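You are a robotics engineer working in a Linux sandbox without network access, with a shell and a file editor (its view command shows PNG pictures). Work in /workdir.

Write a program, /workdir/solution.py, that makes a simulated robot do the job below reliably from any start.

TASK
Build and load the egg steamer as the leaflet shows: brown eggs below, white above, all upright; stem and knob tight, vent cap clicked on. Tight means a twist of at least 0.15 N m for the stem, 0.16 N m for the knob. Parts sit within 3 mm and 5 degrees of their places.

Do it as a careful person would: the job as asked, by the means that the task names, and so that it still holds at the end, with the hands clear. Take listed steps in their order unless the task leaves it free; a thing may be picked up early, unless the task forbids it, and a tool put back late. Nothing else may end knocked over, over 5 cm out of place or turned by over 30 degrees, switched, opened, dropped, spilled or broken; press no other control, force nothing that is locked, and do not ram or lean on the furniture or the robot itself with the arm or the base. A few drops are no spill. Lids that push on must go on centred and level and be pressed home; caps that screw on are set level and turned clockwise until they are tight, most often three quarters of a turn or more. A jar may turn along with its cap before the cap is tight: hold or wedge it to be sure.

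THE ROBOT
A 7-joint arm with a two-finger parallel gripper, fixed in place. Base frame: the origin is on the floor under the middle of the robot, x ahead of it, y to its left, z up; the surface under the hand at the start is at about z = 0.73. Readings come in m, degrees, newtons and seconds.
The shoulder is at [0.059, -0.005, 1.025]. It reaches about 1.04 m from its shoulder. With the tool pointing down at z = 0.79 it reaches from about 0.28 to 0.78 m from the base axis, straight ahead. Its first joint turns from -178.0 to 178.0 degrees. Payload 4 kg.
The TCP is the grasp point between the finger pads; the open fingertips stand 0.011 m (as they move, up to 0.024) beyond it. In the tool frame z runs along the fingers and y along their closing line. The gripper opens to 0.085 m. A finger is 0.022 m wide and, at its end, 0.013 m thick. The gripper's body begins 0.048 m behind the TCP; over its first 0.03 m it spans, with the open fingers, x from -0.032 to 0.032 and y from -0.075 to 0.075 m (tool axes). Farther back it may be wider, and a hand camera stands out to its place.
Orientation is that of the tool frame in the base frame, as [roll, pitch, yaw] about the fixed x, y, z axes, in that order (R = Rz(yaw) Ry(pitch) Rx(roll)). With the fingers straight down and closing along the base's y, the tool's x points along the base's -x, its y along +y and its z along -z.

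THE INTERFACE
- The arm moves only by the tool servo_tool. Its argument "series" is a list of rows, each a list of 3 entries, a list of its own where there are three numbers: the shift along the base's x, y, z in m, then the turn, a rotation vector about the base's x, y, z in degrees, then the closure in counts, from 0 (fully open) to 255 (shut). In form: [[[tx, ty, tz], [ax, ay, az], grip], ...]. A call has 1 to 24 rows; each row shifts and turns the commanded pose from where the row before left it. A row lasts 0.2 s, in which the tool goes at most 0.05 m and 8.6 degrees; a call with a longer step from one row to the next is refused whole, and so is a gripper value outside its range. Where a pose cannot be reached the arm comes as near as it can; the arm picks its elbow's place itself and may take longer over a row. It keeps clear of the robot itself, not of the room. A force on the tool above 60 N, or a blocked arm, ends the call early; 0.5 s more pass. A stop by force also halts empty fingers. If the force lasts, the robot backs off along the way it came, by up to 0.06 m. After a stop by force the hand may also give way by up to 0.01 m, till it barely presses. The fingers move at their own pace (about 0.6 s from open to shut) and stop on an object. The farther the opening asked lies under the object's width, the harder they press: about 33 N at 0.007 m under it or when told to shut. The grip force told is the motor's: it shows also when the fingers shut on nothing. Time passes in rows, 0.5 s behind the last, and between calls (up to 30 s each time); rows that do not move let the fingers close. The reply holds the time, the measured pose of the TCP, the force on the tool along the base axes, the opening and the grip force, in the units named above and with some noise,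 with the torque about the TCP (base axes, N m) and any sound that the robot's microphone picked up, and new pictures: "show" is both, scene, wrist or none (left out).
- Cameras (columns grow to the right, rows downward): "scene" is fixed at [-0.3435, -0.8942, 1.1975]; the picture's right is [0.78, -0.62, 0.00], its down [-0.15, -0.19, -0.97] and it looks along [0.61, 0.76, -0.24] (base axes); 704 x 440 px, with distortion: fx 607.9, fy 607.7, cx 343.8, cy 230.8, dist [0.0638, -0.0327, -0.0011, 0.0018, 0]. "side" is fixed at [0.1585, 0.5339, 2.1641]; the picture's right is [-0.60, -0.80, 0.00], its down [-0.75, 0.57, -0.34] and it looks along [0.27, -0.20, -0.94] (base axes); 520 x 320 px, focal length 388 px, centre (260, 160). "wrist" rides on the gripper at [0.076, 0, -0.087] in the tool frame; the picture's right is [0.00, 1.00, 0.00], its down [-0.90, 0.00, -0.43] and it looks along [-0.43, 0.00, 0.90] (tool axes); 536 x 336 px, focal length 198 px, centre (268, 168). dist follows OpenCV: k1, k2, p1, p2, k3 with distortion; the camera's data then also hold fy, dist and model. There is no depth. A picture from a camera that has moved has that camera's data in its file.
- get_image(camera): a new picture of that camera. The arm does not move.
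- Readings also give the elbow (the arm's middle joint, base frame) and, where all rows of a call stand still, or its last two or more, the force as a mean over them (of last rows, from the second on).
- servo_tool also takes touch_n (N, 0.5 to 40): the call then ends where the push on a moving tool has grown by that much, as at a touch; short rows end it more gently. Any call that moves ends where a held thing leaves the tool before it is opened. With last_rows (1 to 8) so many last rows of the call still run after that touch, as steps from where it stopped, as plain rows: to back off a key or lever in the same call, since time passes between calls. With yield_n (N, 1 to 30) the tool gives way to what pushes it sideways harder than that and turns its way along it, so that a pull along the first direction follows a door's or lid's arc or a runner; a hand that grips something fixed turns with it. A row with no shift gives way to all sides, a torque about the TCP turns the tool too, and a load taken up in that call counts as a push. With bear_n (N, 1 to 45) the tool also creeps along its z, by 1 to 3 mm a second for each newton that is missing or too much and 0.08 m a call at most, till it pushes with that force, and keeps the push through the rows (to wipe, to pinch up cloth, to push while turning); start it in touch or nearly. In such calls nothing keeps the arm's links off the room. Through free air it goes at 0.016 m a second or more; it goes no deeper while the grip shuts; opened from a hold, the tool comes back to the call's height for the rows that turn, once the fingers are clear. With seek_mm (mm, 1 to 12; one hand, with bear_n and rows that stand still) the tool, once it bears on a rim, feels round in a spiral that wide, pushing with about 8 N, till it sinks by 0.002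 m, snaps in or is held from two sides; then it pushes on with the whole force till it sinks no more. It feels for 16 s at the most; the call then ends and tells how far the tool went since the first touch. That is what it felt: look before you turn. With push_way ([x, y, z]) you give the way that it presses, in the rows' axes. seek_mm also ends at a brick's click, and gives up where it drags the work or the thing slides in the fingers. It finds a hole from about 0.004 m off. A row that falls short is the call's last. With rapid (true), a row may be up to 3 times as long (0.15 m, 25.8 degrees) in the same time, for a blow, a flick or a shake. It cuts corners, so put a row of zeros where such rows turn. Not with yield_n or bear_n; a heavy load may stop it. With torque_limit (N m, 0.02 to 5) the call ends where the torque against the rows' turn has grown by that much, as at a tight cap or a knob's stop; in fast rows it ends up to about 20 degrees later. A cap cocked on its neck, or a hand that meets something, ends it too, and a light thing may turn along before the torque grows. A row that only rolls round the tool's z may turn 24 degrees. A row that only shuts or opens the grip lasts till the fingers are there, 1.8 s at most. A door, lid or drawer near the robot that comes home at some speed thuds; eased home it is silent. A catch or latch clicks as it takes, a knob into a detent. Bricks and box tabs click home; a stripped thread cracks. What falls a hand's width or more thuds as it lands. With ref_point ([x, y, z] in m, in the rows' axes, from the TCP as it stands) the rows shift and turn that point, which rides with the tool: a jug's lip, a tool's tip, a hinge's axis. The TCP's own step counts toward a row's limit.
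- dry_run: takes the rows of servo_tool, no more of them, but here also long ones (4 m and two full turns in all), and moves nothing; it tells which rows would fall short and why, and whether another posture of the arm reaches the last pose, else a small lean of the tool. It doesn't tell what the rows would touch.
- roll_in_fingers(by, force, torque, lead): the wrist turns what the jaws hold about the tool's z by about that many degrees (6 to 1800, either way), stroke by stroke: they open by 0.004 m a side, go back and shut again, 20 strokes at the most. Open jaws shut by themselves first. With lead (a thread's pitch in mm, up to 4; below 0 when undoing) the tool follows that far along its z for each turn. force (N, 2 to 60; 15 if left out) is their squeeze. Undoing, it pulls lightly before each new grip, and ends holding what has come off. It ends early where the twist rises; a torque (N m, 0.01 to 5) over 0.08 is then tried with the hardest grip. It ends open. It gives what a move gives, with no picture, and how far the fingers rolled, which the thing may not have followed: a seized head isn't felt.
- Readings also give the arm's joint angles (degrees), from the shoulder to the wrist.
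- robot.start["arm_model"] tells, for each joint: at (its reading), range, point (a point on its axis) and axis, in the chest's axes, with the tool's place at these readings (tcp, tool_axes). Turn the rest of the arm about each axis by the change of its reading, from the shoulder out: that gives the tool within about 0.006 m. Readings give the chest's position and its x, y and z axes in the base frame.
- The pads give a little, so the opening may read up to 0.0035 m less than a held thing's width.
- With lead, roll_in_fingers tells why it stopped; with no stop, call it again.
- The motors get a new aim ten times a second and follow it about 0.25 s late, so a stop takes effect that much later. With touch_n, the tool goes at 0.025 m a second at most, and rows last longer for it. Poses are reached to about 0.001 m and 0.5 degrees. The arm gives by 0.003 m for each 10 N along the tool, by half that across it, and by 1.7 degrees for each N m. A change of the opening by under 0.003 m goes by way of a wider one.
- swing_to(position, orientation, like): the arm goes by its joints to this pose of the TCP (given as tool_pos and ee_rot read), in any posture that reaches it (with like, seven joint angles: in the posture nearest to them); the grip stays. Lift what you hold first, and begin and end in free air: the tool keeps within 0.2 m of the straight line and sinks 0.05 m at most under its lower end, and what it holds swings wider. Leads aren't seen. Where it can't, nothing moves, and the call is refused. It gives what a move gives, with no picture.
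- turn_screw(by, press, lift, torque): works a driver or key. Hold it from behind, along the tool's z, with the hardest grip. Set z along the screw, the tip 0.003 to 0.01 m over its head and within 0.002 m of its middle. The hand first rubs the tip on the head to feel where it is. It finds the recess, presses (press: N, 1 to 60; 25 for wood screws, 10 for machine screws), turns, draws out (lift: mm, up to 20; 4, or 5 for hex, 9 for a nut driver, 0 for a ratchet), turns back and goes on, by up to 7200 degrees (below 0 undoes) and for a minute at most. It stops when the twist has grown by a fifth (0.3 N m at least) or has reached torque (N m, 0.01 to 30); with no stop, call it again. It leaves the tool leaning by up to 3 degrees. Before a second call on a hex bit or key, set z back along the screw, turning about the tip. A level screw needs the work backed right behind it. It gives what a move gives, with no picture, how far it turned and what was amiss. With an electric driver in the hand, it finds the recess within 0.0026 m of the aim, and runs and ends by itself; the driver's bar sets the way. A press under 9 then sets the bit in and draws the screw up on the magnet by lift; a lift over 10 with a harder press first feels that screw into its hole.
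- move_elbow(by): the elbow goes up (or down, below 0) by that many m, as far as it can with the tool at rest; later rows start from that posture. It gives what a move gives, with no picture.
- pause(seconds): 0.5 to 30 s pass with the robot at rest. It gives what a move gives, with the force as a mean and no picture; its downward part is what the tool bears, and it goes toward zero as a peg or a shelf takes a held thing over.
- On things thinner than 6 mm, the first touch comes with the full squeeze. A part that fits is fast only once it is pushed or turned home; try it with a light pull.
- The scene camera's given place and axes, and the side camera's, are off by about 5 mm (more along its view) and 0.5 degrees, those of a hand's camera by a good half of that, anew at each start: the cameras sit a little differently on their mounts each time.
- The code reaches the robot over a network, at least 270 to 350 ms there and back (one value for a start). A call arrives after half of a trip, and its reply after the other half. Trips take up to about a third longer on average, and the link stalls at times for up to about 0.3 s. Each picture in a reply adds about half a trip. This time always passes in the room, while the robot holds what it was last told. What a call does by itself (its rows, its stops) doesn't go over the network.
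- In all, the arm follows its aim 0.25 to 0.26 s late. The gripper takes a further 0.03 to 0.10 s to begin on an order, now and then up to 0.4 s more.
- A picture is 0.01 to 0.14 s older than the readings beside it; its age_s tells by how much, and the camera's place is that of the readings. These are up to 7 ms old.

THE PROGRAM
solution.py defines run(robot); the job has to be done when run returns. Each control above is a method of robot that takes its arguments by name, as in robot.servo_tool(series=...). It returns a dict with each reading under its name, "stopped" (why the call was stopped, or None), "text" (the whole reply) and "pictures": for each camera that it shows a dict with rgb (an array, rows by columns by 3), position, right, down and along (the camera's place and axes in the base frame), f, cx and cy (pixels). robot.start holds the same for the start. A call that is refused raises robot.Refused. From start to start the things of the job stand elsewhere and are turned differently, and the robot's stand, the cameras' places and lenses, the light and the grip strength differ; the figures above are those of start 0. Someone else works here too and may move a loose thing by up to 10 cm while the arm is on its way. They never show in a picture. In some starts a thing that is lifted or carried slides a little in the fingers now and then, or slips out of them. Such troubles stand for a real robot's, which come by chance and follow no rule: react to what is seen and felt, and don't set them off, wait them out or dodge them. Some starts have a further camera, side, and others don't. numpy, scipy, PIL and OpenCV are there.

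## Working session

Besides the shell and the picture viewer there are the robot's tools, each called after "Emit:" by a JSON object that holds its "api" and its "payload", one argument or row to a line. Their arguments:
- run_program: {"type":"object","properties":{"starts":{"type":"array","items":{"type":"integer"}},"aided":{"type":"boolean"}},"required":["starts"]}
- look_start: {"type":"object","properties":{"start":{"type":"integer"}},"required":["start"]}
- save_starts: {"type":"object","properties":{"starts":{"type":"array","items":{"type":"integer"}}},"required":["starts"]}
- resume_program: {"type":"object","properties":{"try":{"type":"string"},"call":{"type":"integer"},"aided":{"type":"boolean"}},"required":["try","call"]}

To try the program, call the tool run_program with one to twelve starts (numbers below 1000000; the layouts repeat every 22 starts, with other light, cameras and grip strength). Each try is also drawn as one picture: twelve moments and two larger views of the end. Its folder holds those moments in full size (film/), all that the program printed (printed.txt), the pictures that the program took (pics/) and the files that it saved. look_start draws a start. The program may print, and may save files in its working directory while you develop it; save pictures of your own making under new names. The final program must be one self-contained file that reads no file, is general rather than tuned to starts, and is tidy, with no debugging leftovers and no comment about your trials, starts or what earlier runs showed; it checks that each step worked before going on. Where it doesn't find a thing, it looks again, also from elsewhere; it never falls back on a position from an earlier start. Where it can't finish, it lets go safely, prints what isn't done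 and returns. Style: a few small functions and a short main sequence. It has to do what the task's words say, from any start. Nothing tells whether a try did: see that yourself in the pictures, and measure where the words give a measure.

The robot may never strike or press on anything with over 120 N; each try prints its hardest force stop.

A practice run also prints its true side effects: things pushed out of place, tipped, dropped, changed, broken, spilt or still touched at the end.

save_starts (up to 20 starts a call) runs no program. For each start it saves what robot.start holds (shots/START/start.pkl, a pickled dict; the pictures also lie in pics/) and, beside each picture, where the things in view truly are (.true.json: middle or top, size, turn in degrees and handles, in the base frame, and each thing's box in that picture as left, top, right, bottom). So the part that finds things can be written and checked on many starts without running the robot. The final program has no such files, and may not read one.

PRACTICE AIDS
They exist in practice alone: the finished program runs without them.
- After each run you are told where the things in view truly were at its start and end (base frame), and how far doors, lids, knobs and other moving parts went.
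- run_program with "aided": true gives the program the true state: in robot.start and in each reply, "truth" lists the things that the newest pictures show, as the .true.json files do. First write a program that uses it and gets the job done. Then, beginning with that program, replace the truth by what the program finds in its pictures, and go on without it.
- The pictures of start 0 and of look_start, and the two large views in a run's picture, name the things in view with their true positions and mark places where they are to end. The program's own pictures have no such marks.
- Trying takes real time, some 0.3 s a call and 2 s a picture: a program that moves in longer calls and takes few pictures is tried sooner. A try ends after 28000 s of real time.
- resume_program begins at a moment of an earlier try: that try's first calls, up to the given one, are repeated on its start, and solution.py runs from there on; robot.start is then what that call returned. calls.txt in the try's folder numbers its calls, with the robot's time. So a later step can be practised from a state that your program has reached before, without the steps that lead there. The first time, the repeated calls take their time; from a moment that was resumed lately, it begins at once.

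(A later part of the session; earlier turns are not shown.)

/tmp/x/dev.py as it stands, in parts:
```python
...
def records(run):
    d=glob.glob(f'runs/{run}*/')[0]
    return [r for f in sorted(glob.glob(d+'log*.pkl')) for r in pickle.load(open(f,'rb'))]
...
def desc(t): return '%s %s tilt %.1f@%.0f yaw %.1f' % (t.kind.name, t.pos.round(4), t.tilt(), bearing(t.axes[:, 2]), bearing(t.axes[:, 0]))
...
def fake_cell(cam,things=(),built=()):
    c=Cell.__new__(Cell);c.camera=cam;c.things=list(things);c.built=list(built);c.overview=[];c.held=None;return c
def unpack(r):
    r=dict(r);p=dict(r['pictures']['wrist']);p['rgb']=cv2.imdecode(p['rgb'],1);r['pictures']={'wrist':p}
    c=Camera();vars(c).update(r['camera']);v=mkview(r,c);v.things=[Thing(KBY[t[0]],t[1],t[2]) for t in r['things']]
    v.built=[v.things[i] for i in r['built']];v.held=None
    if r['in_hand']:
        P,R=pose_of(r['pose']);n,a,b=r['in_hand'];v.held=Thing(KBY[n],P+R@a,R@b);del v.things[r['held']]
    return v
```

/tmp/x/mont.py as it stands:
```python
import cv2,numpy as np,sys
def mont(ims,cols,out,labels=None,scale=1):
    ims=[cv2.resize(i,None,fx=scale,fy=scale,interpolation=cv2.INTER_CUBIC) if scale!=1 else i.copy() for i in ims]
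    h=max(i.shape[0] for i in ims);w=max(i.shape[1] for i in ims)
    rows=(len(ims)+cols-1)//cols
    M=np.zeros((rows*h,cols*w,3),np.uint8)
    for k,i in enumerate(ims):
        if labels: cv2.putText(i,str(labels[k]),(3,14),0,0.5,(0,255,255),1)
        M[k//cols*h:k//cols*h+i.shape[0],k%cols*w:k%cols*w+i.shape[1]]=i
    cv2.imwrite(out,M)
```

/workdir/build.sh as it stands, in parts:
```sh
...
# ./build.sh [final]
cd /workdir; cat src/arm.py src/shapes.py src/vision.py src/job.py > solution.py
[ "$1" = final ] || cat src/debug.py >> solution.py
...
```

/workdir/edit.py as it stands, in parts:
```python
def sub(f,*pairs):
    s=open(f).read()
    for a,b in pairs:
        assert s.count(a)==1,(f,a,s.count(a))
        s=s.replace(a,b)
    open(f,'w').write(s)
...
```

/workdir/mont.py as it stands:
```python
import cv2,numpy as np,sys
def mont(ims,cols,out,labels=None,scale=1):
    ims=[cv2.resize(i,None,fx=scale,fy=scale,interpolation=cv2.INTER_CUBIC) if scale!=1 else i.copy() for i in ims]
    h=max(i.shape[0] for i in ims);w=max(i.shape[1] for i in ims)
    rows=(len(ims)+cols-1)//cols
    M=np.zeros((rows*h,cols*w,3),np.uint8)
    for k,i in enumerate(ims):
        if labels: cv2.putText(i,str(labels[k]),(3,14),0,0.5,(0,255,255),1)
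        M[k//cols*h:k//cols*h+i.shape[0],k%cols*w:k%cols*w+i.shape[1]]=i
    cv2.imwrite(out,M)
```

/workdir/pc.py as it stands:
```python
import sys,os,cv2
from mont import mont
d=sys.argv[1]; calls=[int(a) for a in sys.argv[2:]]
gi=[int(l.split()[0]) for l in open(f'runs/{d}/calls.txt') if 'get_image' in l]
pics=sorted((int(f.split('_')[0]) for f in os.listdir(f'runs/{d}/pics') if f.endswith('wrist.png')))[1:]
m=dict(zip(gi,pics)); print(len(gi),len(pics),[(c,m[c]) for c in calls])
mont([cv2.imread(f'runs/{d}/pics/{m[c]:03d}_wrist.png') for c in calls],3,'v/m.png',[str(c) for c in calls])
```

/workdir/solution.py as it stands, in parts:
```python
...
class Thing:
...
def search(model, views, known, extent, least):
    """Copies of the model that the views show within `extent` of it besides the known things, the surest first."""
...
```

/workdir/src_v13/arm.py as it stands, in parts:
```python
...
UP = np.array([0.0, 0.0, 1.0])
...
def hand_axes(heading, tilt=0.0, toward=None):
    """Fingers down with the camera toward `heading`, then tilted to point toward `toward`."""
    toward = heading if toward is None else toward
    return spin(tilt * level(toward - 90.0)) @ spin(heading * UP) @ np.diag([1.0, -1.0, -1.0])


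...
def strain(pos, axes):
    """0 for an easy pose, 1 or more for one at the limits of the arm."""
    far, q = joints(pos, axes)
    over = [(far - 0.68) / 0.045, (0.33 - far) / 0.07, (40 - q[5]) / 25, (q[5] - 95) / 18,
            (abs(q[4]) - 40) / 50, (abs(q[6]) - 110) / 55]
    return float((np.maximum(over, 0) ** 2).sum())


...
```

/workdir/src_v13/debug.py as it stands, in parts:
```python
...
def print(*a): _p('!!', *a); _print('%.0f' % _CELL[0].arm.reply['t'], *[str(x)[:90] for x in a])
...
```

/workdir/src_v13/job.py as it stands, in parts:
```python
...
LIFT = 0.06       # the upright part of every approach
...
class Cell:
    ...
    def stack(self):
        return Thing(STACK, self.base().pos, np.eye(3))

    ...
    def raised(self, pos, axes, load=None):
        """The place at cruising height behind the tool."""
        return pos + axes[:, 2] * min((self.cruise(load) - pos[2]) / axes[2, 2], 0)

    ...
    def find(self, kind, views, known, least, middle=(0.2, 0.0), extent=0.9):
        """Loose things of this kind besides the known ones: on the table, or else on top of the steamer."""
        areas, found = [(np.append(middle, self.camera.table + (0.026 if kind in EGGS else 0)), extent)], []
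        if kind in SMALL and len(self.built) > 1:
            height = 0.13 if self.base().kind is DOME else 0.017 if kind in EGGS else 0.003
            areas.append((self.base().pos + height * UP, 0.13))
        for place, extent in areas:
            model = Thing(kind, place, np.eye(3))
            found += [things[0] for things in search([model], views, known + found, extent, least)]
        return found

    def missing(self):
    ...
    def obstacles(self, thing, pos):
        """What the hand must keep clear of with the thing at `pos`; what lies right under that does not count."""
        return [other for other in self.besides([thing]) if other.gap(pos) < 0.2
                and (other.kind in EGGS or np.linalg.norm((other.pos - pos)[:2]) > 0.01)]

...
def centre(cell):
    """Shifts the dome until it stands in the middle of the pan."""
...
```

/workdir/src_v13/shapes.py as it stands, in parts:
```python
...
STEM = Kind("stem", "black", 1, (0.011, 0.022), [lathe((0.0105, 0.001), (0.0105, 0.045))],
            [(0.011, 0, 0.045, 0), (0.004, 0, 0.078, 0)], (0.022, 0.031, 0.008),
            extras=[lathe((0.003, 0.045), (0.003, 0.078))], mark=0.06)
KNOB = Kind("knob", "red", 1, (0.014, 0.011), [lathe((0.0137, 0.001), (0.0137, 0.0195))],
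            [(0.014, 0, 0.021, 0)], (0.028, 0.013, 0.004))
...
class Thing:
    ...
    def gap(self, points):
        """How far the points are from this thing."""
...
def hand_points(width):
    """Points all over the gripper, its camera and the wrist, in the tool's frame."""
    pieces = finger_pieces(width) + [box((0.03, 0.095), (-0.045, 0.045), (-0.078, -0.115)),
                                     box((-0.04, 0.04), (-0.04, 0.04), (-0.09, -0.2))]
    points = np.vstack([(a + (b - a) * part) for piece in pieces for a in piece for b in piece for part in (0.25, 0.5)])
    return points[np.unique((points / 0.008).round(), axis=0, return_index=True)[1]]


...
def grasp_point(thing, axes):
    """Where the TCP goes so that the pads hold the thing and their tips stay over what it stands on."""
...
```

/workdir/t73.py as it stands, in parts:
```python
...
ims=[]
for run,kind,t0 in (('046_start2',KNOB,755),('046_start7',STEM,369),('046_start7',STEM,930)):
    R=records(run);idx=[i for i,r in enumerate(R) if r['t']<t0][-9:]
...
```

View /workdir/v/m.png

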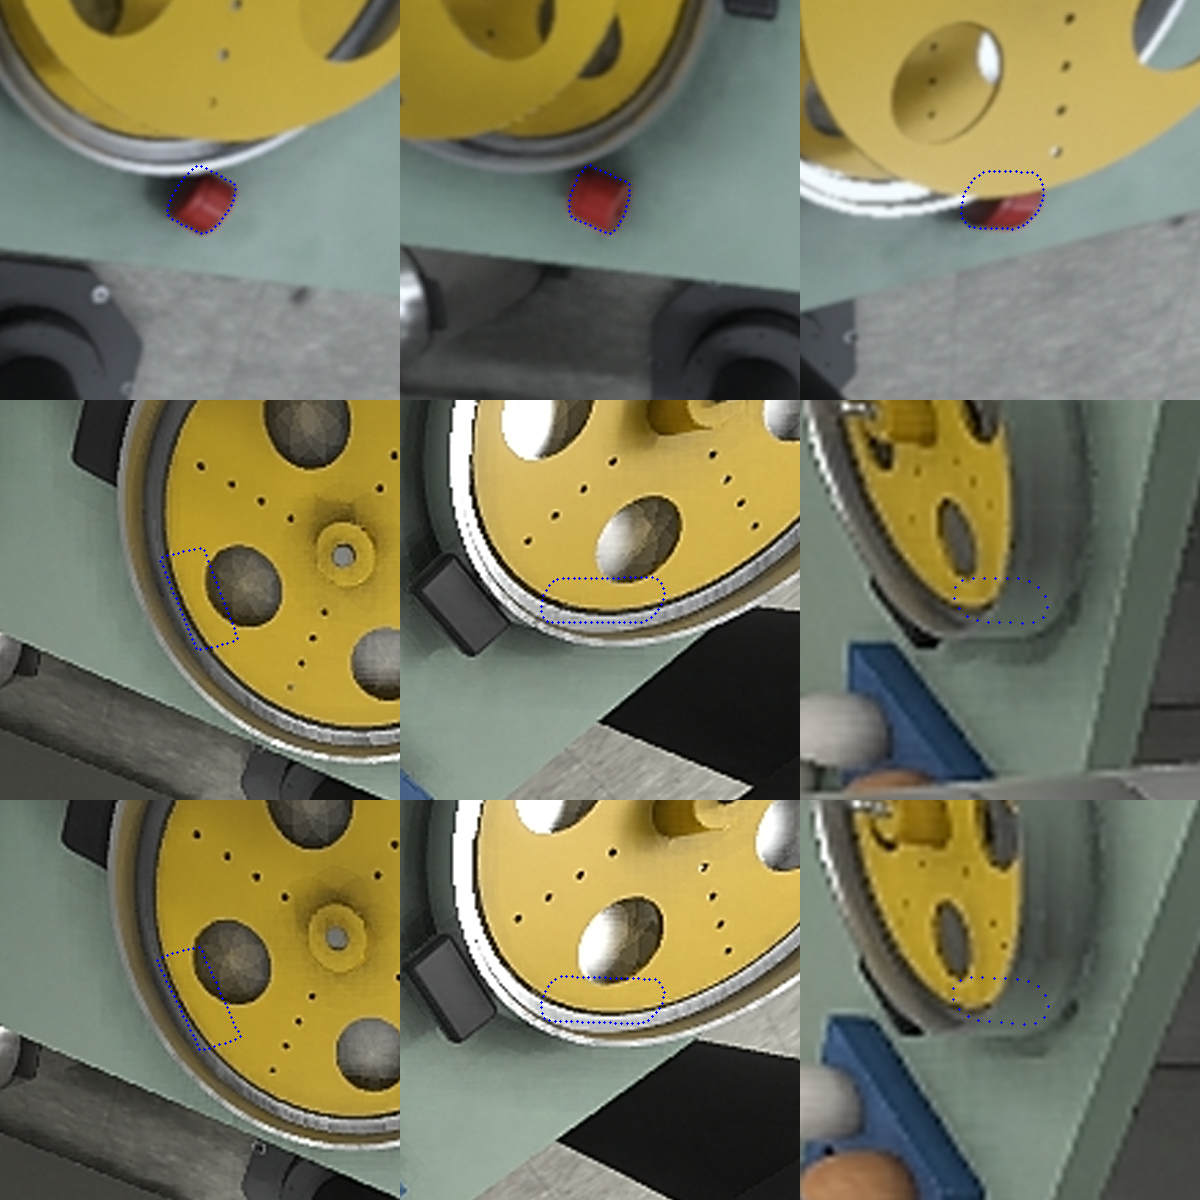

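```bash
cd /workdir && cat > e_tmp.py <<'EOF'
from edit import sub
sub("src/job.py", ("""known + found, extent, least)]
        return found
""", """known + found, extent, least)]
        return [thing for thing in found if not self.built or self.stack().gap(thing.centre()) > 0]
"""))
EOF
python3 e_tmp.py; cat > t74.py <<'EOF'
from dev import *
class A: pass
R=records('046_start2');V=[unpack(r) for r in R if r['t']<755][-9:];v=V[-1]
c=fake_cell(v.camera,v.things,v.built);c.arm=A();c.arm.axes=hand_axes(0.)
th=[t for t in c.things if t.kind is KNOB][0]
obs=c.obstacles(th,th.pos)+[c.stack()];print([desc(o) for o in obs])
for heading in (10,20,30,190,200,210):
    for tilt in (-20,-10,0,10,20):
        ax=hand_axes(float(heading),tilt);pos=grasp_point(th,ax);hand=pos+hand_points(0.044)@ax.T
        print(heading,tilt,np.array([o.gap(hand).min() for o in obs]).round(3),round(max(strain(p,ax) for p in (pos,pos+LIFT*UP,c.raised(pos+LIFT*UP,ax,th))),2))
R=records('046_start7');S=[r for r in R if 282<r['t']<369];print([(round(r['t']),r['tag']) for r in S])
for sel in (S[:2],S[:4],[r for r in S if r['tag']=='hunt']):
    V=[unpack(r) for r in sel];v=V[-1];c=fake_cell(v.camera,v.things,v.built)
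    known=[t for t in c.things if t.kind is not STEM]
    print([desc(t) for t in (c.find(STEM,V,known,.5,(0.49,0.1),0.15) if len(sel)<5 else c.find(STEM,V,known,.5))])
EOF
python3 t74.py
```

```text
['rack [0.5374 0.0836 0.75  ] tilt 0.0@0 yaw 89.6', 'rack [0.5372 0.0835 0.817 ] tilt 0.0@0 yaw 1.7', 'pan [0.5374 0.0828 0.7299] tilt 0.0@0 yaw 89.9', 'stem [0.5377 0.0828 0.7715] tilt 0.0@0 yaw 0.0', 'vent cap [ 0.4398 -0.1238  0.7293] tilt 0.0@0 yaw -0.2', 'brown egg [0.4108 0.248  0.756 ] tilt 2.4@-158 yaw -0.4', "a rack's plate with all under it [0.5372 0.0835 0.817 ] tilt 0.0@0 yaw 0.0"]
10 -20 [0.029 0.    0.    0.    0.114 0.121 0.   ] 0.0
10 -10 [0.05  0.    0.001 0.002 0.112 0.122 0.   ] 0.0
10 0 [0.068 0.006 0.003 0.016 0.111 0.123 0.   ] 0.5
10 10 [0.086 0.029 0.003 0.034 0.11  0.124 0.012] 2.1
10 20 [0.09  0.052 0.003 0.056 0.108 0.126 0.018] 10.71
20 -20 [0.029 0.    0.002 0.    0.117 0.113 0.   ] 0.0
20 -10 [0.05  0.    0.003 0.    0.113 0.117 0.   ] 0.0
20 0 [0.068 0.007 0.006 0.017 0.11  0.121 0.   ] 0.5
20 10 [0.086 0.03  0.007 0.035 0.107 0.125 0.013] 1.96
20 20 [0.094 0.053 0.006 0.057 0.103 0.13  0.022] 8.82
30 -20 [0.029 0.    0.    0.    0.122 0.108 0.   ] 0.0
30 -10 [0.05  0.    0.    0.    0.117 0.115 0.   ] 0.01
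30 0 [0.068 0.005 0.002 0.014 0.111 0.122 0.   ] 0.5
30 10 [0.086 0.028 0.001 0.032 0.106 0.129 0.011] 1.72
30 20 [0.089 0.051 0.001 0.055 0.099 0.136 0.017] 6.82
190 -20 [0.089 0.096 0.002 0.095 0.108 0.126 0.018] 9.11
190 -10 [0.09  0.082 0.002 0.085 0.11  0.124 0.012] 3.23
190 0 [0.083 0.062 0.003 0.07  0.111 0.123 0.   ] 1.99
190 10 [0.069 0.043 0.001 0.052 0.112 0.122 0.   ] 1.54
190 20 [0.055 0.025 0.    0.028 0.114 0.121 0.   ] 1.55
200 -20 [0.092 0.097 0.005 0.098 0.103 0.13  0.021] 7.35
200 -10 [0.093 0.083 0.005 0.086 0.107 0.125 0.013] 2.17
200 0 [0.084 0.063 0.006 0.071 0.11  0.121 0.   ] 1.58
200 10 [0.07  0.044 0.002 0.053 0.113 0.117 0.   ] 1.25
200 20 [0.056 0.028 0.    0.033 0.117 0.113 0.   ] 1.32
210 -20 [0.088 0.095 0.001 0.094 0.099 0.136 0.017] 5.56
210 -10 [0.089 0.081 0.001 0.084 0.106 0.129 0.011] 1.73
210 0 [0.083 0.061 0.002 0.069 0.111 0.122 0.   ] 1.23
210 10 [0.069 0.042 0.    0.051 0.117 0.115 0.   ] 1.0
210 20 [0.054 0.024 0.    0.027 0.122 0.108 0.   ] 1.11
[(288, 'locate'), (292, 'locate'), (298, 'locate'), (302, 'locate'), (307, 'locate'), (312, 'locate'), (318, 'hunt'), (322, 'hunt'), (326, 'hunt'), (330, 'hunt'), (334, 'hunt'), (342, 'locate'), (346, 'locate'), (352, 'stand_up'), (369, 'stand_up')]
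['stem [0.3867 0.1616 0.7409] tilt 90.0@39 yaw -51.0']
['stem [0.3803 0.152  0.741 ] tilt 90.0@46 yaw -43.6']
['stem [0.6102 0.1538 0.7407] tilt 90.0@2 yaw -88.0']
```

```bash
cd /workdir && cat > e_tmp.py <<'EOF'
from edit import sub
sub("src/job.py", ("""            model = Thing(kind, place, np.eye(3))
            found += [things[0] for things in search([model], views, known + found, extent, least)]
        return [thing for thing in found if not self.built or self.stack().gap(thing.centre()) > 0]
""", """            copies = search([Thing(kind, place, np.eye(3))], views, known + found, extent, least)
            found += [thing for thing, in copies if not self.built or self.stack().gap(thing.centre()) > 0.008]
        return found
"""))
EOF
python3 e_tmp.py; python3 t74.py | tail -3; python3 t71.py; ./build.sh final; awk 'length>120' solution.py; rm -rf src_v13; cp -r src src_v13; cp solution.py solution_v13.py; diff solution_v12.py solution.py
```

```text
[]
[]
['stem [0.6102 0.1538 0.7407] tilt 90.0@2 yaw -88.0']
[984, 987] ['vent cap [0.6437 0.1439 0.881 ] tilt 0.0@0 yaw -1.1']
[984, 987, 990, 993, 996, 999] ['vent cap [0.6435 0.1438 0.8809] tilt 0.0@0 yaw -1.8']
[1019, 1022, 1025, 1028, 1031] ['vent cap [0.6435 0.144  0.8814] tilt 0.0@0 yaw 0.2']
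on_head False
9.999999999999998 0.0 [0.6437 0.1439 0.9077]
hold seen False
1326 solution.py
233c233
<             [(0.093, -0.1, 0.13, 0.04), (0.016, 0, 0.16, 0)], (0.0314, 0.144, 0.132),
---
>             [(0.093, -0.1, 0.127, 0.04), (0.016, 0, 0.16, 0)], (0.0314, 0.144, 0.132),
380c380,383
<         return [other for other in things if other.kind is not PAN and before(other.centre(), thing.centre())]
---
>         def under(other):
>             return other.kind is PAN or other.kind is DOME and thing.pos[2] > other.pos[2] + 0.12
> 
>         return [other for other in things if not under(other) and before(other.centre(), thing.centre())]
667,670c670,673
<     def carry_egg(self, pos, axes):
<         """Takes the held egg to a pose in free air, no higher than the things in its way require."""
<         arm, things = self.arm, self.besides([]) + [self.stack()]
<         body = np.vstack([hand_points(self.held.kind.grip[0] + SPARE), self.in_hand.place(EGG[::7])])
---
>     def carry(self, pos, axes):
>         """Takes the small thing that is held to a pose in free air, no higher than the things in its way require."""
>         arm, kind, things = self.arm, self.held.kind, self.besides([]) + [self.stack()]
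>         body = np.vstack([hand_points(kind.grip[0] + SPARE), self.in_hand.place(kind.bodies[0][::7])])
703,709c706,713
<         """Loose things of this kind besides the known ones: on the table or, for eggs, on the upper rack."""
<         heights, found = [self.camera.table + (0.026 if kind in EGGS else 0)], []
<         if kind in EGGS:
<             heights += [seats(rack)[0][2] for rack in self.built if rack.kind is RACK][1:]
<         for height in heights:
<             model = Thing(kind, np.append(middle, height), np.eye(3))
<             found += [things[0] for things in search([model], views, known + found, extent, least)]
---
>         """Loose things of this kind besides the known ones: on the table, or else on top of the steamer."""
>         areas, found = [(np.append(middle, self.camera.table + (0.026 if kind in EGGS else 0)), extent)], []
>         if kind in SMALL and len(self.built) > 1:
>             height = 0.13 if self.base().kind is DOME else 0.017 if kind in EGGS else 0.003
>             areas.append((self.base().pos + height * UP, 0.13))
>         for place, extent in areas:
>             copies = search([Thing(kind, place, np.eye(3))], views, known + found, extent, least)
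>             found += [thing for thing, in copies if not self.built or self.stack().gap(thing.centre()) > 0.008]
819c823,824
<         self.hunt()
---
>         if not self.held:
>             self.hunt()
832c837,839
<             self.check_hold(view)
---
>             if not self.check_hold(view) and self.held.kind in (KNOB, CAP, BROWN):   # these stand out clearly
>                 self.lay_aside(self.clearing(self.held))
>                 raise Trouble("what was held had slid from between the pads")
842c849
<         """Measures how the thing now sits between the fingers, in which it may have slid or, an egg, turned."""
---
>         """Measures how the thing has slid or turned between the fingers; tells whether it was seen there."""
853a861
>         return seen is not thing
957,959c965
<         _, axes, _ = self.plan_place([spot + 0.022 * UP], np.arange(0.0, 360.0, 15.0), (0.0,))
<         self.put_down(spot, axes)
<         views = self.find_fallen(egg, spot)
---
>         views = self.lay_aside(spot)
962a969,975
>     def lay_aside(self, spot):
>         """Lays the small thing that is held on this spot, to be taken anew; returns views of it there."""
>         thing = self.held
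>         _, axes, _ = self.plan_place([spot + 0.022 * (thing.kind in EGGS) * UP], np.arange(0.0, 360.0, 15.0), (0.0,))
>         self.put_down(spot, axes)
>         return self.find_fallen(thing, spot)
> 
1025,1026c1038,1039
<     def recover(self):
<         """Gets the hand clear after a step has failed, and looks for what has fallen from it."""
---
>     def recover(self, afresh=False):
>         """Gets the hand clear after a step has failed and looks for what has fallen; `afresh` gives up the grasp."""
1035a1049,1050
>         elif afresh and self.held and self.held.kind in SMALL:
>             self.lay_aside(self.clearing(self.held))
1078c1093,1095
<     cell.travel(spot, axes)
---
>         cell.travel(spot, axes)
>     else:
>         cell.carry(spot, axes)
1206c1223
<     cell.carry_egg(seats(rack)[free[index]] + LIFT * UP - axes @ cell.in_hand.pos, axes)
---
>     cell.carry(seats(rack)[free[index]] + LIFT * UP - axes @ cell.in_hand.pos, axes)
1290c1307
<     for failures in range(6):
---
>     for failures in range(8):
1293c1310
<                 cell.recover()
---
>                 cell.recover(afresh=failures == 4)
```

Emit:
{"api": "run_program", "payload": {
  "starts": [175,176,177,178,179,180,181,182,183,184,185,186],
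  "aided": false
}}

```text
start 175: the program ran to its end; ended at 223 s after 113 calls; force stops 0; side effects: none; picture: runs/047_start175/film.png
truly, at the start (base frame, m): steamer pan middle [0.518, 0.092, 0.757], turned -84.0 degrees; egg rack middle [0.759, 0.429, 0.741], turned 98.0 degrees; egg rack middle [0.727, 0.208, 0.741], turned -97.0 degrees; large egg middle [0.498, 0.532, 0.758], turned -4.0 degrees; large egg middle [0.609, 0.554, 0.758], turned 153.0 degrees; large egg middle [0.621, 0.366, 0.758], turned 24.0 degrees; large egg middle [0.471, 0.275, 0.765], turned -90.0 degrees; large egg middle [0.423, 0.527, 0.758], turned 64.0 degrees; large egg middle [0.396, 0.458, 0.758], turned -1.0 degrees; large egg middle [0.412, 0.348, 0.758], turned 7.0 degrees; large egg middle [0.609, 0.455, 0.758], turned 1.0 degrees; steamer dome middle [0.611, -0.228, 0.81], turned -91.0 degrees; stem middle [0.449, -0.188, 0.769], turned 177.0 degrees; knob middle [0.597, -0.1, 0.74], turned -15.0 degrees; vent cap middle [0.67, 0.07, 0.737], turned -47.0 degrees; egg holder middle [0.503, 0.37, 0.74], turned -90.0 degrees
truly, at the end (base frame, m): steamer pan middle [0.518, 0.092, 0.757], turned -84.0 degrees; egg rack middle [0.759, 0.429, 0.741], turned 98.0 degrees; egg rack middle [0.727, 0.208, 0.741], turned -97.0 degrees; large egg middle [0.498, 0.532, 0.758], turned -4.0 degrees; large egg middle [0.609, 0.554, 0.758], turned 153.0 degrees; large egg middle [0.621, 0.366, 0.758], turned 24.0 degrees; large egg middle [0.471, 0.275, 0.765], turned -90.0 degrees; large egg middle [0.423, 0.527, 0.758], turned 64.0 degrees; large egg middle [0.396, 0.458, 0.758], turned -1.0 degrees; large egg middle [0.412, 0.348, 0.758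], turned 7.0 degrees; large egg middle [0.609, 0.455, 0.758], turned 1.0 degrees; steamer dome middle [0.611, -0.228, 0.81], turned -91.0 degrees; stem middle [0.449, -0.188, 0.769], turned 177.0 degrees; knob middle [0.597, -0.1, 0.74], turned -15.0 degrees; vent cap middle [0.67, 0.07, 0.737], turned -47.0 degrees
Setback: no rack in sight
Setback: no rack in sight
Setback: no rack in sight
Setback: no rack in sight
Setback: no rack in sight
Setback: no rack in sight
Setback: no rack in sight
Setback: no rack in sight
Not done: finding the parts, lower rack, lining up the lower rack, stem, tightening the stem, brown eggs, upper rack, lining up the upper rack, knob, tightening the knob, white eggs, dome, centring the dome, vent cap, pressing the vent cap home, checking the dome

start 176: the program ran to its end; ended at 1858 s after 892 calls; force stops 0; side effects: none; picture: runs/047_start176/film.png
truly, at the start (base frame, m): steamer pan middle [0.513, 0.086, 0.757], turned -91.0 degrees; egg rack middle [0.704, 0.484, 0.741], turned 83.0 degrees; egg rack middle [0.723, 0.237, 0.741], turned -92.0 degrees; large egg middle [0.471, 0.464, 0.765], turned -90.0 degrees; large egg middle [0.471, 0.401, 0.765], turned -90.0 degrees; large egg middle [0.471, 0.338, 0.765], turned -90.0 degrees; large egg middle [0.471, 0.275, 0.765], turned -90.0 degrees; large egg middle [0.493, 0.522, 0.758], turned -179.0 degrees; large egg middle [0.535, 0.401, 0.765], turned -90.0 degrees; large egg middle [0.409, 0.496, 0.758], turned 82.0 degrees; large egg middle [0.535, 0.275, 0.765], turned -90.0 degrees; steamer dome middle [0.693, -0.197, 0.81], turned -113.0 degrees; stem middle [0.446, -0.108, 0.769], turned -54.0 degrees; knob middle [0.652, 0.037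, 0.74], turned -69.0 degrees; vent cap middle [0.527, -0.177, 0.737], turned 175.0 degrees; egg holder middle [0.503, 0.37, 0.74], turned -90.0 degrees
truly, at the end (base frame, m): steamer pan middle [0.514, 0.086, 0.757], turned -92.0 degrees; egg rack middle [0.514, 0.085, 0.828], turned -3.0 degrees; egg rack middle [0.513, 0.087, 0.761], turned 179.0 degrees; large egg middle [0.474, 0.05, 0.767], turned -170.0 degrees; large egg middle [0.476, 0.126, 0.767], turned -103.0 degrees; large egg middle [0.551, 0.048, 0.768], turned -178.0 degrees; large egg middle [0.552, 0.124, 0.768], turned -100.0 degrees; large egg middle [0.554, 0.122, 0.835], turned -178.0 degrees; large egg middle [0.474, 0.049, 0.834], turned 121.0 degrees; large egg middle [0.478, 0.125, 0.835], turned -2.0 degrees; large egg middle [0.55, 0.046, 0.835], turned -24.0 degrees; steamer dome middle [0.513, 0.086, 0.832], turned -137.0 degrees; stem middle [0.514, 0.086, 0.811], turned -68.0 degrees; knob middle [0.514, 0.086, 0.849], turned -84.0 degrees; vent cap middle [0.513, 0.086, 0.912], turned 173.0 degrees; leaflet middle [0.938, 0.036, 0.863], turned -88.0 degrees

start 177: the program ran to its end; ended at 1826 s after 875 calls; force stops 0; side effects: none; picture: runs/047_start177/film.png
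truly, at the start (base frame, m): steamer pan middle [0.563, 0.116, 0.757], turned -94.0 degrees; egg rack middle [0.816, 0.478, 0.741], turned -30.0 degrees; egg rack middle [0.786, 0.233, 0.741], turned -92.0 degrees; large egg middle [0.471, 0.588, 0.758], turned -90.0 degrees; large egg middle [0.46, 0.45, 0.758], turned -179.0 degrees; large egg middle [0.548, 0.385, 0.765], turned -96.0 degrees; large egg middle [0.541, 0.322, 0.765], turned -96.0 degrees; large egg middle [0.539, 0.606, 0.758], turned 113.0 degrees; large egg middle [0.641, 0.582, 0.758], turned 0.0 degrees; large egg middle [0.611, 0.378, 0.765], turned -96.0 degrees; large egg middle [0.444, 0.53, 0.751], turned 79.0 degrees; steamer dome middle [0.71, -0.146, 0.81], turned -7.0 degrees; stem middle [0.738, 0.008, 0.769], turned -150.0 degrees; knob middle [0.524, -0.058, 0.74], turned -152.0 degrees; vent cap middle [0.555, -0.133, 0.737], turned -52.0 degrees; red checked towel middle [0.561, -0.374, 0.75]
truly, at the end (base frame, m): steamer pan middle [0.562, 0.118, 0.757], turned -94.0 degrees; egg rack middle [0.562, 0.118, 0.828], turned -6.0 degrees; egg rack middle [0.561, 0.118, 0.761], turned -5.0 degrees; large egg middle [0.52, 0.082, 0.767], turned -106.0 degrees; large egg middle [0.596, 0.076, 0.767], turned -173.0 degrees; large egg middle [0.526, 0.159, 0.768], turned 0.0 degrees; large egg middle [0.603, 0.153, 0.768], turned -98.0 degrees; large egg middle [0.52, 0.084, 0.835], turned 109.0 degrees; large egg middle [0.604, 0.152, 0.835], turned -163.0 degrees; large egg middle [0.528, 0.16, 0.835], turned -6.0 degrees; large egg middle [0.596, 0.076, 0.835], turned 17.0 degrees; steamer dome middle [0.561, 0.118, 0.832], turned -13.0 degrees; stem middle [0.562, 0.118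, 0.811], turned -169.0 degrees; knob middle [0.562, 0.118, 0.849], turned -177.0 degrees; vent cap middle [0.561, 0.119, 0.913], turned -57.0 degrees; leaflet middle [0.985, 0.085, 0.863], turned -90.0 degrees

start 178: the program ran to its end; ended at 1853 s after 886 calls; force stops 0; side effects: none; picture: runs/047_start178/film.png
truly, at the start (base frame, m): steamer pan middle [0.538, 0.08, 0.757], turned -90.0 degrees; egg rack middle [0.8, 0.421, 0.741], turned -9.0 degrees; egg rack middle [0.713, 0.215, 0.741], turned -90.0 degrees; large egg middle [0.392, 0.437, 0.758], turned 167.0 degrees; large egg middle [0.481, 0.382, 0.765], turned -85.0 degrees; large egg middle [0.411, 0.247, 0.758], turned -96.0 degrees; large egg middle [0.493, 0.257, 0.765], turned -85.0 degrees; large egg middle [0.541, 0.527, 0.758], turned -120.0 degrees; large egg middle [0.545, 0.388, 0.765], turned -85.0 degrees; large egg middle [0.551, 0.325, 0.765], turned -85.0 degrees; large egg middle [0.557, 0.263, 0.765], turned -85.0 degrees; steamer dome middle [0.621, -0.185, 0.81], turned -123.0 degrees; stem middle [0.441, -0.23, 0.769], turned 34.0 degrees; knob middle [0.404, 0.004, 0.74], turned -89.0 degrees; vent cap middle [0.44, -0.124, 0.737], turned 11.0 degrees; egg holder middle [0.516, 0.354, 0.74], turned -85.0 degrees
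truly, at the end (base frame, m): steamer pan middle [0.538, 0.081, 0.757], turned -90.0 degrees; egg rack middle [0.537, 0.081, 0.828], turned -90.0 degrees; egg rack middle [0.537, 0.08, 0.761], turned -1.0 degrees; large egg middle [0.499, 0.119, 0.767], turned -57.0 degrees; large egg middle [0.498, 0.042, 0.768], turned -86.0 degrees; large egg middle [0.575, 0.118, 0.768], turned -71.0 degrees; large egg middle [0.575, 0.042, 0.768], turned -122.0 degrees; large egg middle [0.575, 0.119, 0.835], turned -115.0 degrees; large egg middle [0.499, 0.042, 0.835], turned 122.0 degrees; large egg middle [0.499, 0.119, 0.835], turned -26.0 degrees; large egg middle [0.576, 0.043, 0.835], turned -40.0 degrees; steamer dome middle [0.536, 0.08, 0.832], turned -120.0 degrees; stem middle [0.538, 0.081, 0.811], turned 24.0 degrees; knob middle [0.538, 0.081, 0.849], turned -121.0 degrees; vent cap middle [0.536, 0.08, 0.912], turned 7.0 degrees; leaflet middle [0.934, 0.058, 0.863], turned -95.0 degrees
Setback: the arm was stopped (stopped in row 7: the held thing left the tool; the commanded pose is now the measured one)
Setback: the fingers did not get the knob

start 179: the program ran to its end; ended at 1760 s after 814 calls; force stops 0; side effects: none; picture: runs/047_start179/film.png
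truly, at the start (base frame, m): steamer pan middle [0.488, 0.13, 0.757], turned -90.0 degrees; egg rack middle [0.714, 0.526, 0.741], turned 120.0 degrees; egg rack middle [0.669, 0.261, 0.741], turned -89.0 degrees; large egg middle [0.429, 0.504, 0.765], turned -91.0 degrees; large egg middle [0.515, 0.587, 0.758], turned 40.0 degrees; large egg middle [0.428, 0.378, 0.765], turned -91.0 degrees; large egg middle [0.427, 0.315, 0.765], turned -91.0 degrees; large egg middle [0.359, 0.42, 0.758], turned 2.0 degrees; large egg middle [0.492, 0.441, 0.765], turned -91.0 degrees; large egg middle [0.492, 0.378, 0.765], turned -91.0 degrees; large egg middle [0.491, 0.315, 0.765], turned -91.0 degrees; steamer dome middle [0.596, -0.17, 0.81], turned 180.0 degrees; stem middle [0.36, 0.032, 0.769], turned 69.0 degrees; knob middle [0.409, -0.121, 0.74], turned -1.0 degrees; vent cap middle [0.534, -0.036, 0.737], turned -129.0 degrees; egg holder middle [0.46, 0.41, 0.74], turned -91.0 degrees
truly, at the end (base frame, m): steamer pan middle [0.488, 0.131, 0.757], turned -90.0 degrees; egg rack middle [0.487, 0.131, 0.828], turned 180.0 degrees; egg rack middle [0.487, 0.131, 0.761], turned 180.0 degrees; large egg middle [0.525, 0.093, 0.768], turned 163.0 degrees; large egg middle [0.448, 0.093, 0.767], turned 11.0 degrees; large egg middle [0.525, 0.169, 0.768], turned -95.0 degrees; large egg middle [0.449, 0.17, 0.768], turned -96.0 degrees; large egg middle [0.449, 0.169, 0.835], turned -28.0 degrees; large egg middle [0.525, 0.169, 0.835], turned 141.0 degrees; large egg middle [0.449, 0.093, 0.835], turned 117.0 degrees; large egg middle [0.525, 0.092, 0.835], turned -43.0 degrees; steamer dome middle [0.488, 0.132, 0.832], turned -178.0 degrees; stem middle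 [0.488, 0.131, 0.811], turned 57.0 degrees; knob middle [0.488, 0.131, 0.849], turned -11.0 degrees; vent cap middle [0.488, 0.132, 0.912], turned -118.0 degrees; leaflet middle [0.888, 0.062, 0.863], turned -85.0 degrees

start 180: the program ran to its end; ended at 1863 s after 890 calls; force stops 0; side effects: none; picture: runs/047_start180/film.png
truly, at the start (base frame, m): steamer pan middle [0.519, 0.094, 0.757], turned -88.0 degrees; egg rack middle [0.722, 0.45, 0.741], turned 70.0 degrees; egg rack middle [0.751, 0.115, 0.741], turned -93.0 degrees; large egg middle [0.471, 0.464, 0.765], turned -90.0 degrees; large egg middle [0.412, 0.475, 0.758], turned -176.0 degrees; large egg middle [0.471, 0.338, 0.765], turned -90.0 degrees; large egg middle [0.471, 0.275, 0.765], turned -90.0 degrees; large egg middle [0.533, 0.536, 0.758], turned -97.0 degrees; large egg middle [0.535, 0.401, 0.765], turned -90.0 degrees; large egg middle [0.398, 0.341, 0.758], turned 108.0 degrees; large egg middle [0.535, 0.275, 0.765], turned -90.0 degrees; steamer dome middle [0.69, -0.178, 0.81], turned 106.0 degrees; stem middle [0.491, -0.088, 0.769], turned 39.0 degrees; knob middle [0.547, -0.115, 0.74], turned 2.0 degrees; vent cap middle [0.448, -0.178, 0.737], turned 175.0 degrees
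truly, at the end (base frame, m): steamer pan middle [0.518, 0.093, 0.757], turned -88.0 degrees; egg rack middle [0.519, 0.093, 0.828], turned 91.0 degrees; egg rack middle [0.518, 0.093, 0.761], turned -178.0 degrees; large egg middle [0.481, 0.054, 0.767], turned -100.0 degrees; large egg middle [0.479, 0.13, 0.768], turned -25.0 degrees; large egg middle [0.557, 0.056, 0.767], turned -167.0 degrees; large egg middle [0.555, 0.132, 0.767], turned -99.0 degrees; large egg middle [0.557, 0.132, 0.835], turned -52.0 degrees; large egg middle [0.481, 0.054, 0.834], turned 146.0 degrees; large egg middle [0.48, 0.131, 0.835], turned 38.0 degrees; large egg middle [0.557, 0.055, 0.835], turned -17.0 degrees; steamer dome middle [0.518, 0.093, 0.832], turned 101.0 degrees; stem middle [0.518, 0.093, 0.811], turned 28.0 degrees; knob middle [0.518, 0.093, 0.849], turned -18.0 degrees; vent cap middle [0.518, 0.093, 0.912], turned 174.0 degrees; leaflet middle [0.957, 0.078, 0.863], turned -88.0 degrees
Setback: the rack is not where it was

start 181: the program ran to its end; ended at 1758 s after 803 calls; force stops 0; side effects: none; picture: runs/047_start181/film.png
truly, at the start (base frame, m): steamer pan middle [0.431, 0.089, 0.757], turned -91.0 degrees; egg rack middle [0.622, 0.424, 0.741], turned 68.0 degrees; egg rack middle [0.652, 0.203, 0.741], turned -91.0 degrees; large egg middle [0.386, 0.456, 0.765], turned -87.0 degrees; large egg middle [0.39, 0.393, 0.765], turned -87.0 degrees; large egg middle [0.393, 0.33, 0.765], turned -87.0 degrees; large egg middle [0.31, 0.302, 0.758], turned -137.0 degrees; large egg middle [0.45, 0.459, 0.765], turned -87.0 degrees; large egg middle [0.453, 0.396, 0.765], turned -87.0 degrees; large egg middle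 [0.449, 0.53, 0.758], turned -2.0 degrees; large egg middle [0.46, 0.27, 0.765], turned -87.0 degrees; steamer dome middle [0.583, -0.168, 0.81], turned 90.0 degrees; stem middle [0.367, -0.258, 0.769], turned 80.0 degrees; knob middle [0.372, -0.14, 0.74], turned -3.0 degrees; vent cap middle [0.504, -0.296, 0.737], turned 31.0 degrees; egg holder middle [0.423, 0.363, 0.74], turned -87.0 degrees
truly, at the end (base frame, m): steamer pan middle [0.431, 0.088, 0.757], turned -91.0 degrees; egg rack middle [0.43, 0.087, 0.828], turned -1.0 degrees; egg rack middle [0.43, 0.087, 0.761], turned -91.0 degrees; large egg middle [0.392, 0.049, 0.768], turned -64.0 degrees; large egg middle [0.393, 0.126, 0.767], turned 78.0 degrees; large egg middle [0.469, 0.124, 0.768], turned -81.0 degrees; large egg middle [0.468, 0.048, 0.768], turned -164.0 degrees; large egg middle [0.469, 0.125, 0.835], turned 136.0 degrees; large egg middle [0.393, 0.126, 0.835], turned -30.0 degrees; large egg middle [0.392, 0.049, 0.834], turned 10.0 degrees; large egg middle [0.468, 0.049, 0.835], turned -17.0 degrees; steamer dome middle [0.431, 0.088, 0.832], turned 88.0 degrees; stem middle [0.431, 0.088, 0.811], turned 67.0 degrees; knob middle [0.431, 0.088, 0.849], turned -11.0 degrees; vent cap middle [0.431, 0.088, 0.912], turned 28.0 degrees; leaflet middle [0.859, 0.145, 0.863], turned -91.0 degrees

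start 182: the program ran to its end; ended at 1730 s after 818 calls; force stops 0; side effects: none; picture: runs/047_start182/film.png
truly, at the start (base frame, m): steamer pan middle [0.474, 0.112, 0.757], turned -84.0 degrees; egg rack middle [0.684, 0.508, 0.741], turned -91.0 degrees; egg rack middle [0.686, 0.221, 0.741], turned -91.0 degrees; large egg middle [0.47, 0.582, 0.758], turned 103.0 degrees; large egg middle [0.622, 0.367, 0.758], turned -127.0 degrees; large egg middle [0.421, 0.389, 0.765], turned -90.0 degrees; large egg middle [0.362, 0.308, 0.758], turned 33.0 degrees; large egg middle [0.549, 0.554, 0.758], turned -14.0 degrees; large egg middle [0.354, 0.534, 0.758], turned 145.0 degrees; large egg middle [0.485, 0.389, 0.765], turned -90.0 degrees; large egg middle [0.485, 0.326, 0.765], turned -90.0 degrees; steamer dome middle [0.688, -0.153, 0.81], turned 82.0 degrees; stem middle [0.408, -0.057, 0.769], turned 44.0 degrees; knob middle [0.381, -0.175, 0.74], turned 96.0 degrees; vent cap middle [0.455, -0.183, 0.737], turned 129.0 degrees; egg holder middle [0.453, 0.42, 0.74], turned -90.0 degrees
truly, at the end (base frame, m): steamer pan middle [0.475, 0.113, 0.757], turned -84.0 degrees; egg rack middle [0.475, 0.113, 0.828], turned -175.0 degrees; egg rack middle [0.475, 0.113, 0.761], turned -174.0 degrees; large egg middle [0.441, 0.071, 0.767], turned 84.0 degrees; large egg middle [0.434, 0.147, 0.767], turned 129.0 degrees; large egg middle [0.517, 0.079, 0.768], turned -162.0 degrees; large egg middle [0.51, 0.155, 0.767], turned 62.0 degrees; large egg middle [0.51, 0.155, 0.835], turned -124.0 degrees; large egg middle [0.441, 0.072, 0.835], turned 54.0 degrees; large egg middle [0.434, 0.148, 0.835], turned -14.0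 degrees; large egg middle [0.517, 0.079, 0.835], turned -44.0 degrees; steamer dome middle [0.476, 0.114, 0.832], turned 86.0 degrees; stem middle [0.475, 0.113, 0.811], turned 40.0 degrees; knob middle [0.475, 0.113, 0.849], turned 91.0 degrees; vent cap middle [0.476, 0.114, 0.913], turned 136.0 degrees; leaflet middle [0.886, 0.204, 0.863], turned -91.0 degrees

start 183: the program ran to its end; ended at 1888 s after 892 calls; force stops 0; side effects: none; picture: runs/047_start183/film.png
truly, at the start (base frame, m): steamer pan middle [0.459, 0.107, 0.757], turned -93.0 degrees; egg rack middle [0.776, 0.486, 0.741], turned -83.0 degrees; egg rack middle [0.663, 0.265, 0.741], turned -90.0 degrees; large egg middle [0.421, 0.514, 0.765], turned -90.0 degrees; large egg middle [0.421, 0.451, 0.765], turned -90.0 degrees; large egg middle [0.361, 0.494, 0.758], turned -172.0 degrees; large egg middle [0.421, 0.325, 0.765], turned -90.0 degrees; large egg middle [0.597, 0.463, 0.751], turned -79.0 degrees; large egg middle [0.434, 0.591, 0.758], turned 156.0 degrees; large egg middle [0.609, 0.555, 0.758], turned -148.0 degrees; large egg middle [0.485, 0.325, 0.765], turned -90.0 degrees; steamer dome middle [0.615, -0.151, 0.81], turned -163.0 degrees; stem middle [0.617, 0.108, 0.769], turned -34.0 degrees; knob middle [0.449, -0.16, 0.74], turned -9.0 degrees; vent cap middle [0.398, -0.068, 0.737], turned -163.0 degrees; egg holder middle [0.453, 0.42, 0.74], turned -90.0 degrees
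truly, at the end (base frame, m): steamer pan middle [0.459, 0.107, 0.757], turned -93.0 degrees; egg rack middle [0.459, 0.108, 0.828], turned 177.0 degrees; egg rack middle [0.459, 0.107, 0.761], turned 176.0 degrees; large egg middle [0.418, 0.071, 0.767], turned -127.0 degrees; large egg middle [0.423, 0.147, 0.767], turned -37.0 degrees; large egg middle [0.495, 0.066, 0.768], turned 157.0 degrees; large egg middle [0.499, 0.142, 0.768], turned -85.0 degrees; large egg middle [0.495, 0.067, 0.835], turned 5.0 degrees; large egg middle [0.418, 0.072, 0.835], turned 140.0 degrees; large egg middle [0.499, 0.144, 0.835], turned 61.0 degrees; large egg middle [0.423, 0.148, 0.835], turned 2.0 degrees; steamer dome middle [0.459, 0.108, 0.832], turned -163.0 degrees; stem middle [0.459, 0.107, 0.811], turned -46.0 degrees; knob middle [0.459, 0.107, 0.849], turned -23.0 degrees; vent cap middle [0.459, 0.108, 0.912], turned -164.0 degrees; leaflet middle [0.881, 0.158, 0.863], turned -96.0 degrees

start 184: the program ran to its end; ended at 1727 s after 808 calls; force stops 0; side effects: none; picture: runs/047_start184/film.png
truly, at the start (base frame, m): steamer pan middle [0.532, 0.195, 0.757], turned -89.0 degrees; egg rack middle [0.725, 0.528, 0.741], turned -15.0 degrees; egg rack middle [0.713, 0.315, 0.741], turned -90.0 degrees; large egg middle [0.393, 0.609, 0.758], turned 165.0 degrees; large egg middle [0.471, 0.501, 0.765], turned -90.0 degrees; large egg middle [0.471, 0.438, 0.765], turned -90.0 degrees; large egg middle [0.471, 0.375, 0.765], turned -90.0 degrees; large egg middle [0.578, 0.631, 0.758], turned 178.0 degrees; large egg middle [0.507, 0.621, 0.758], turned -91.0 degrees; large egg middle [0.535, 0.438, 0.765], turned -90.0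 degrees; large egg middle [0.535, 0.375, 0.765], turned -90.0 degrees; steamer dome middle [0.691, -0.104, 0.81], turned -83.0 degrees; stem middle [0.546, 0.031, 0.769], turned 161.0 degrees; knob middle [0.666, 0.058, 0.74], turned 29.0 degrees; vent cap middle [0.433, -0.039, 0.737], turned -141.0 degrees; egg holder middle [0.503, 0.47, 0.74], turned -90.0 degrees
truly, at the end (base frame, m): steamer pan middle [0.531, 0.195, 0.757], turned -90.0 degrees; egg rack middle [0.53, 0.195, 0.828], turned -90.0 degrees; egg rack middle [0.531, 0.195, 0.761], turned -180.0 degrees; large egg middle [0.569, 0.233, 0.768], turned -35.0 degrees; large egg middle [0.493, 0.157, 0.767], turned -101.0 degrees; large egg middle [0.569, 0.157, 0.768], turned -1.0 degrees; large egg middle [0.493, 0.233, 0.767], turned -101.0 degrees; large egg middle [0.568, 0.233, 0.835], turned 25.0 degrees; large egg middle [0.492, 0.157, 0.834], turned -78.0 degrees; large egg middle [0.492, 0.233, 0.835], turned 178.0 degrees; large egg middle [0.569, 0.157, 0.835], turned -29.0 degrees; steamer dome middle [0.532, 0.195, 0.832], turned -82.0 degrees; stem middle [0.531, 0.195, 0.811], turned 150.0 degrees; knob middle [0.531, 0.195, 0.849], turned 17.0 degrees; vent cap middle [0.532, 0.195, 0.913], turned -145.0 degrees; leaflet middle [0.941, 0.132, 0.863], turned -99.0 degrees

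start 185: the program ran to its end; ended at 1746 s after 811 calls; force stops 0; side effects: none; picture: runs/047_start185/film.png
truly, at the start (base frame, m): steamer pan middle [0.521, 0.132, 0.757], turned -91.0 degrees; egg rack middle [0.758, 0.522, 0.741], turned 90.0 degrees; egg rack middle [0.726, 0.261, 0.741], turned -96.0 degrees; large egg middle [0.538, 0.592, 0.758], turned 19.0 degrees; large egg middle [0.461, 0.446, 0.765], turned -92.0 degrees; large egg middle [0.459, 0.383, 0.765], turned -92.0 degrees; large egg middle [0.457, 0.32, 0.765], turned -92.0 degrees; large egg middle [0.437, 0.599, 0.758], turned 25.0 degrees; large egg middle [0.525, 0.444, 0.765], turned -92.0 degrees; large egg middle [0.523, 0.381, 0.765], turned -92.0 degrees; large egg middle [0.62, 0.479, 0.758], turned -94.0 degrees; steamer dome middle [0.694, -0.131, 0.81], turned -161.0 degrees; stem middle [0.767, 0.078, 0.769], turned -151.0 degrees; knob middle [0.505, -0.114, 0.74], turned 6.0 degrees; vent cap middle [0.454, -0.061, 0.737], turned -37.0 degrees; egg holder middle [0.492, 0.413, 0.74], turned -92.0 degrees
truly, at the end (base frame, m): steamer pan middle [0.521, 0.129, 0.757], turned -91.0 degrees; egg rack middle [0.52, 0.129, 0.828], turned -2.0 degrees; egg rack middle [0.52, 0.128, 0.761], turned -1.0 degrees; large egg middle [0.481, 0.091, 0.768], turned -10.0 degrees; large egg middle [0.483, 0.167, 0.768], turned -9.0 degrees; large egg middle [0.558, 0.089, 0.767], turned -103.0 degrees; large egg middle [0.559, 0.166, 0.768], turned -96.0 degrees; large egg middle [0.48, 0.092, 0.835], turned 22.0 degrees; large egg middle [0.483, 0.169, 0.835], turned -22.0 degrees; large egg middle [0.557, 0.089, 0.835], turned -34.0 degrees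; large egg middle [0.56, 0.166, 0.835], turned 119.0 degrees; steamer dome middle [0.52, 0.128, 0.832], turned -161.0 degrees; stem middle [0.521, 0.129, 0.811], turned 139.0 degrees; knob middle [0.521, 0.129, 0.849], turned -9.0 degrees; vent cap middle [0.52, 0.128, 0.912], turned -38.0 degrees; leaflet middle [0.953, 0.056, 0.863], turned -93.0 degrees
Setback: the rack is not where it was

start 186: the program ran to its end; ended at 1775 s after 838 calls; force stops 0; side effects: none; picture: runs/047_start186/film.png
truly, at the start (base frame, m): steamer pan middle [0.438, 0.08, 0.757], turned -90.0 degrees; egg rack middle [0.556, 0.401, 0.741], turned -89.0 degrees; egg rack middle [0.613, 0.215, 0.741], turned -90.0 degrees; large egg middle [0.351, 0.443, 0.765], turned -91.0 degrees; large egg middle [0.35, 0.38, 0.765], turned -91.0 degrees; large egg middle [0.35, 0.317, 0.765], turned -91.0 degrees; large egg middle [0.338, 0.534, 0.758], turned 39.0 degrees; large egg middle [0.57, 0.539, 0.758], turned -28.0 degrees; large egg middle [0.414, 0.379, 0.765], turned -91.0 degrees; large egg middle [0.413, 0.538, 0.758], turned 146.0 degrees; large egg middle [0.413, 0.253, 0.765], turned -91.0 degrees; steamer dome middle [0.571, -0.166, 0.81], turned 82.0 degrees; stem middle [0.396, -0.223, 0.769], turned -34.0 degrees; knob middle [0.4, -0.282, 0.74], turned 16.0 degrees; vent cap middle [0.319, -0.116, 0.737], turned 32.0 degrees; egg holder middle [0.382, 0.348, 0.74], turned -91.0 degrees
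truly, at the end (base frame, m): steamer pan middle [0.437, 0.082, 0.757], turned -90.0 degrees; egg rack middle [0.437, 0.082, 0.828], turned -90.0 degrees; egg rack middle [0.437, 0.082, 0.761], turned -90.0 degrees; large egg middle [0.399, 0.121, 0.768], turned -35.0 degrees; large egg middle [0.475, 0.044, 0.767], turned 78.0 degrees; large egg middle [0.475, 0.12, 0.768], turned -95.0 degrees; large egg middle [0.398, 0.044, 0.768], turned 23.0 degrees; large egg middle [0.475, 0.12, 0.835], turned 160.0 degrees; large egg middle [0.399, 0.121, 0.835], turned -177.0 degrees; large egg middle [0.399, 0.044, 0.835], turned 129.0 degrees; large egg middle [0.475, 0.044, 0.835], turned -31.0 degrees; steamer dome middle [0.437, 0.082, 0.832], turned 77.0 degrees; stem middle [0.437, 0.082, 0.811], turned -31.0 degrees; knob middle [0.437, 0.082, 0.849], turned 6.0 degrees; vent cap middle [0.437, 0.082, 0.912], turned 32.0 degrees; leaflet middle [0.815, 0.025, 0.863], turned -89.0 degrees
```

```bash
cd /workdir; head -16 runs/047_start175/calls.txt | tr '\n' ';'; python3 pc.py 047_start175 $(grep get_image runs/047_start175/calls.txt | head -6 | cut -d' ' -f1)
```

```text
1 0.9 s servo_tool;2 9.0 s swing_to;3 9.3 s get_image;4 12.5 s swing_to;5 12.9 s get_image;6 15.6 s swing_to;7 16.0 s get_image;8 19.5 s swing_to;9 19.9 s get_image;10 24.0 s swing_to;11 24.3 s get_image;12 27.1 s swing_to;13 27.5 s get_image;14 29.2 s servo_tool;15 30.3 s servo_tool;16 37.1 s swing_to;48 48 [(3, 4), (5, 6), (7, 9), (9, 11), (11, 14), (13, 16)]
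```

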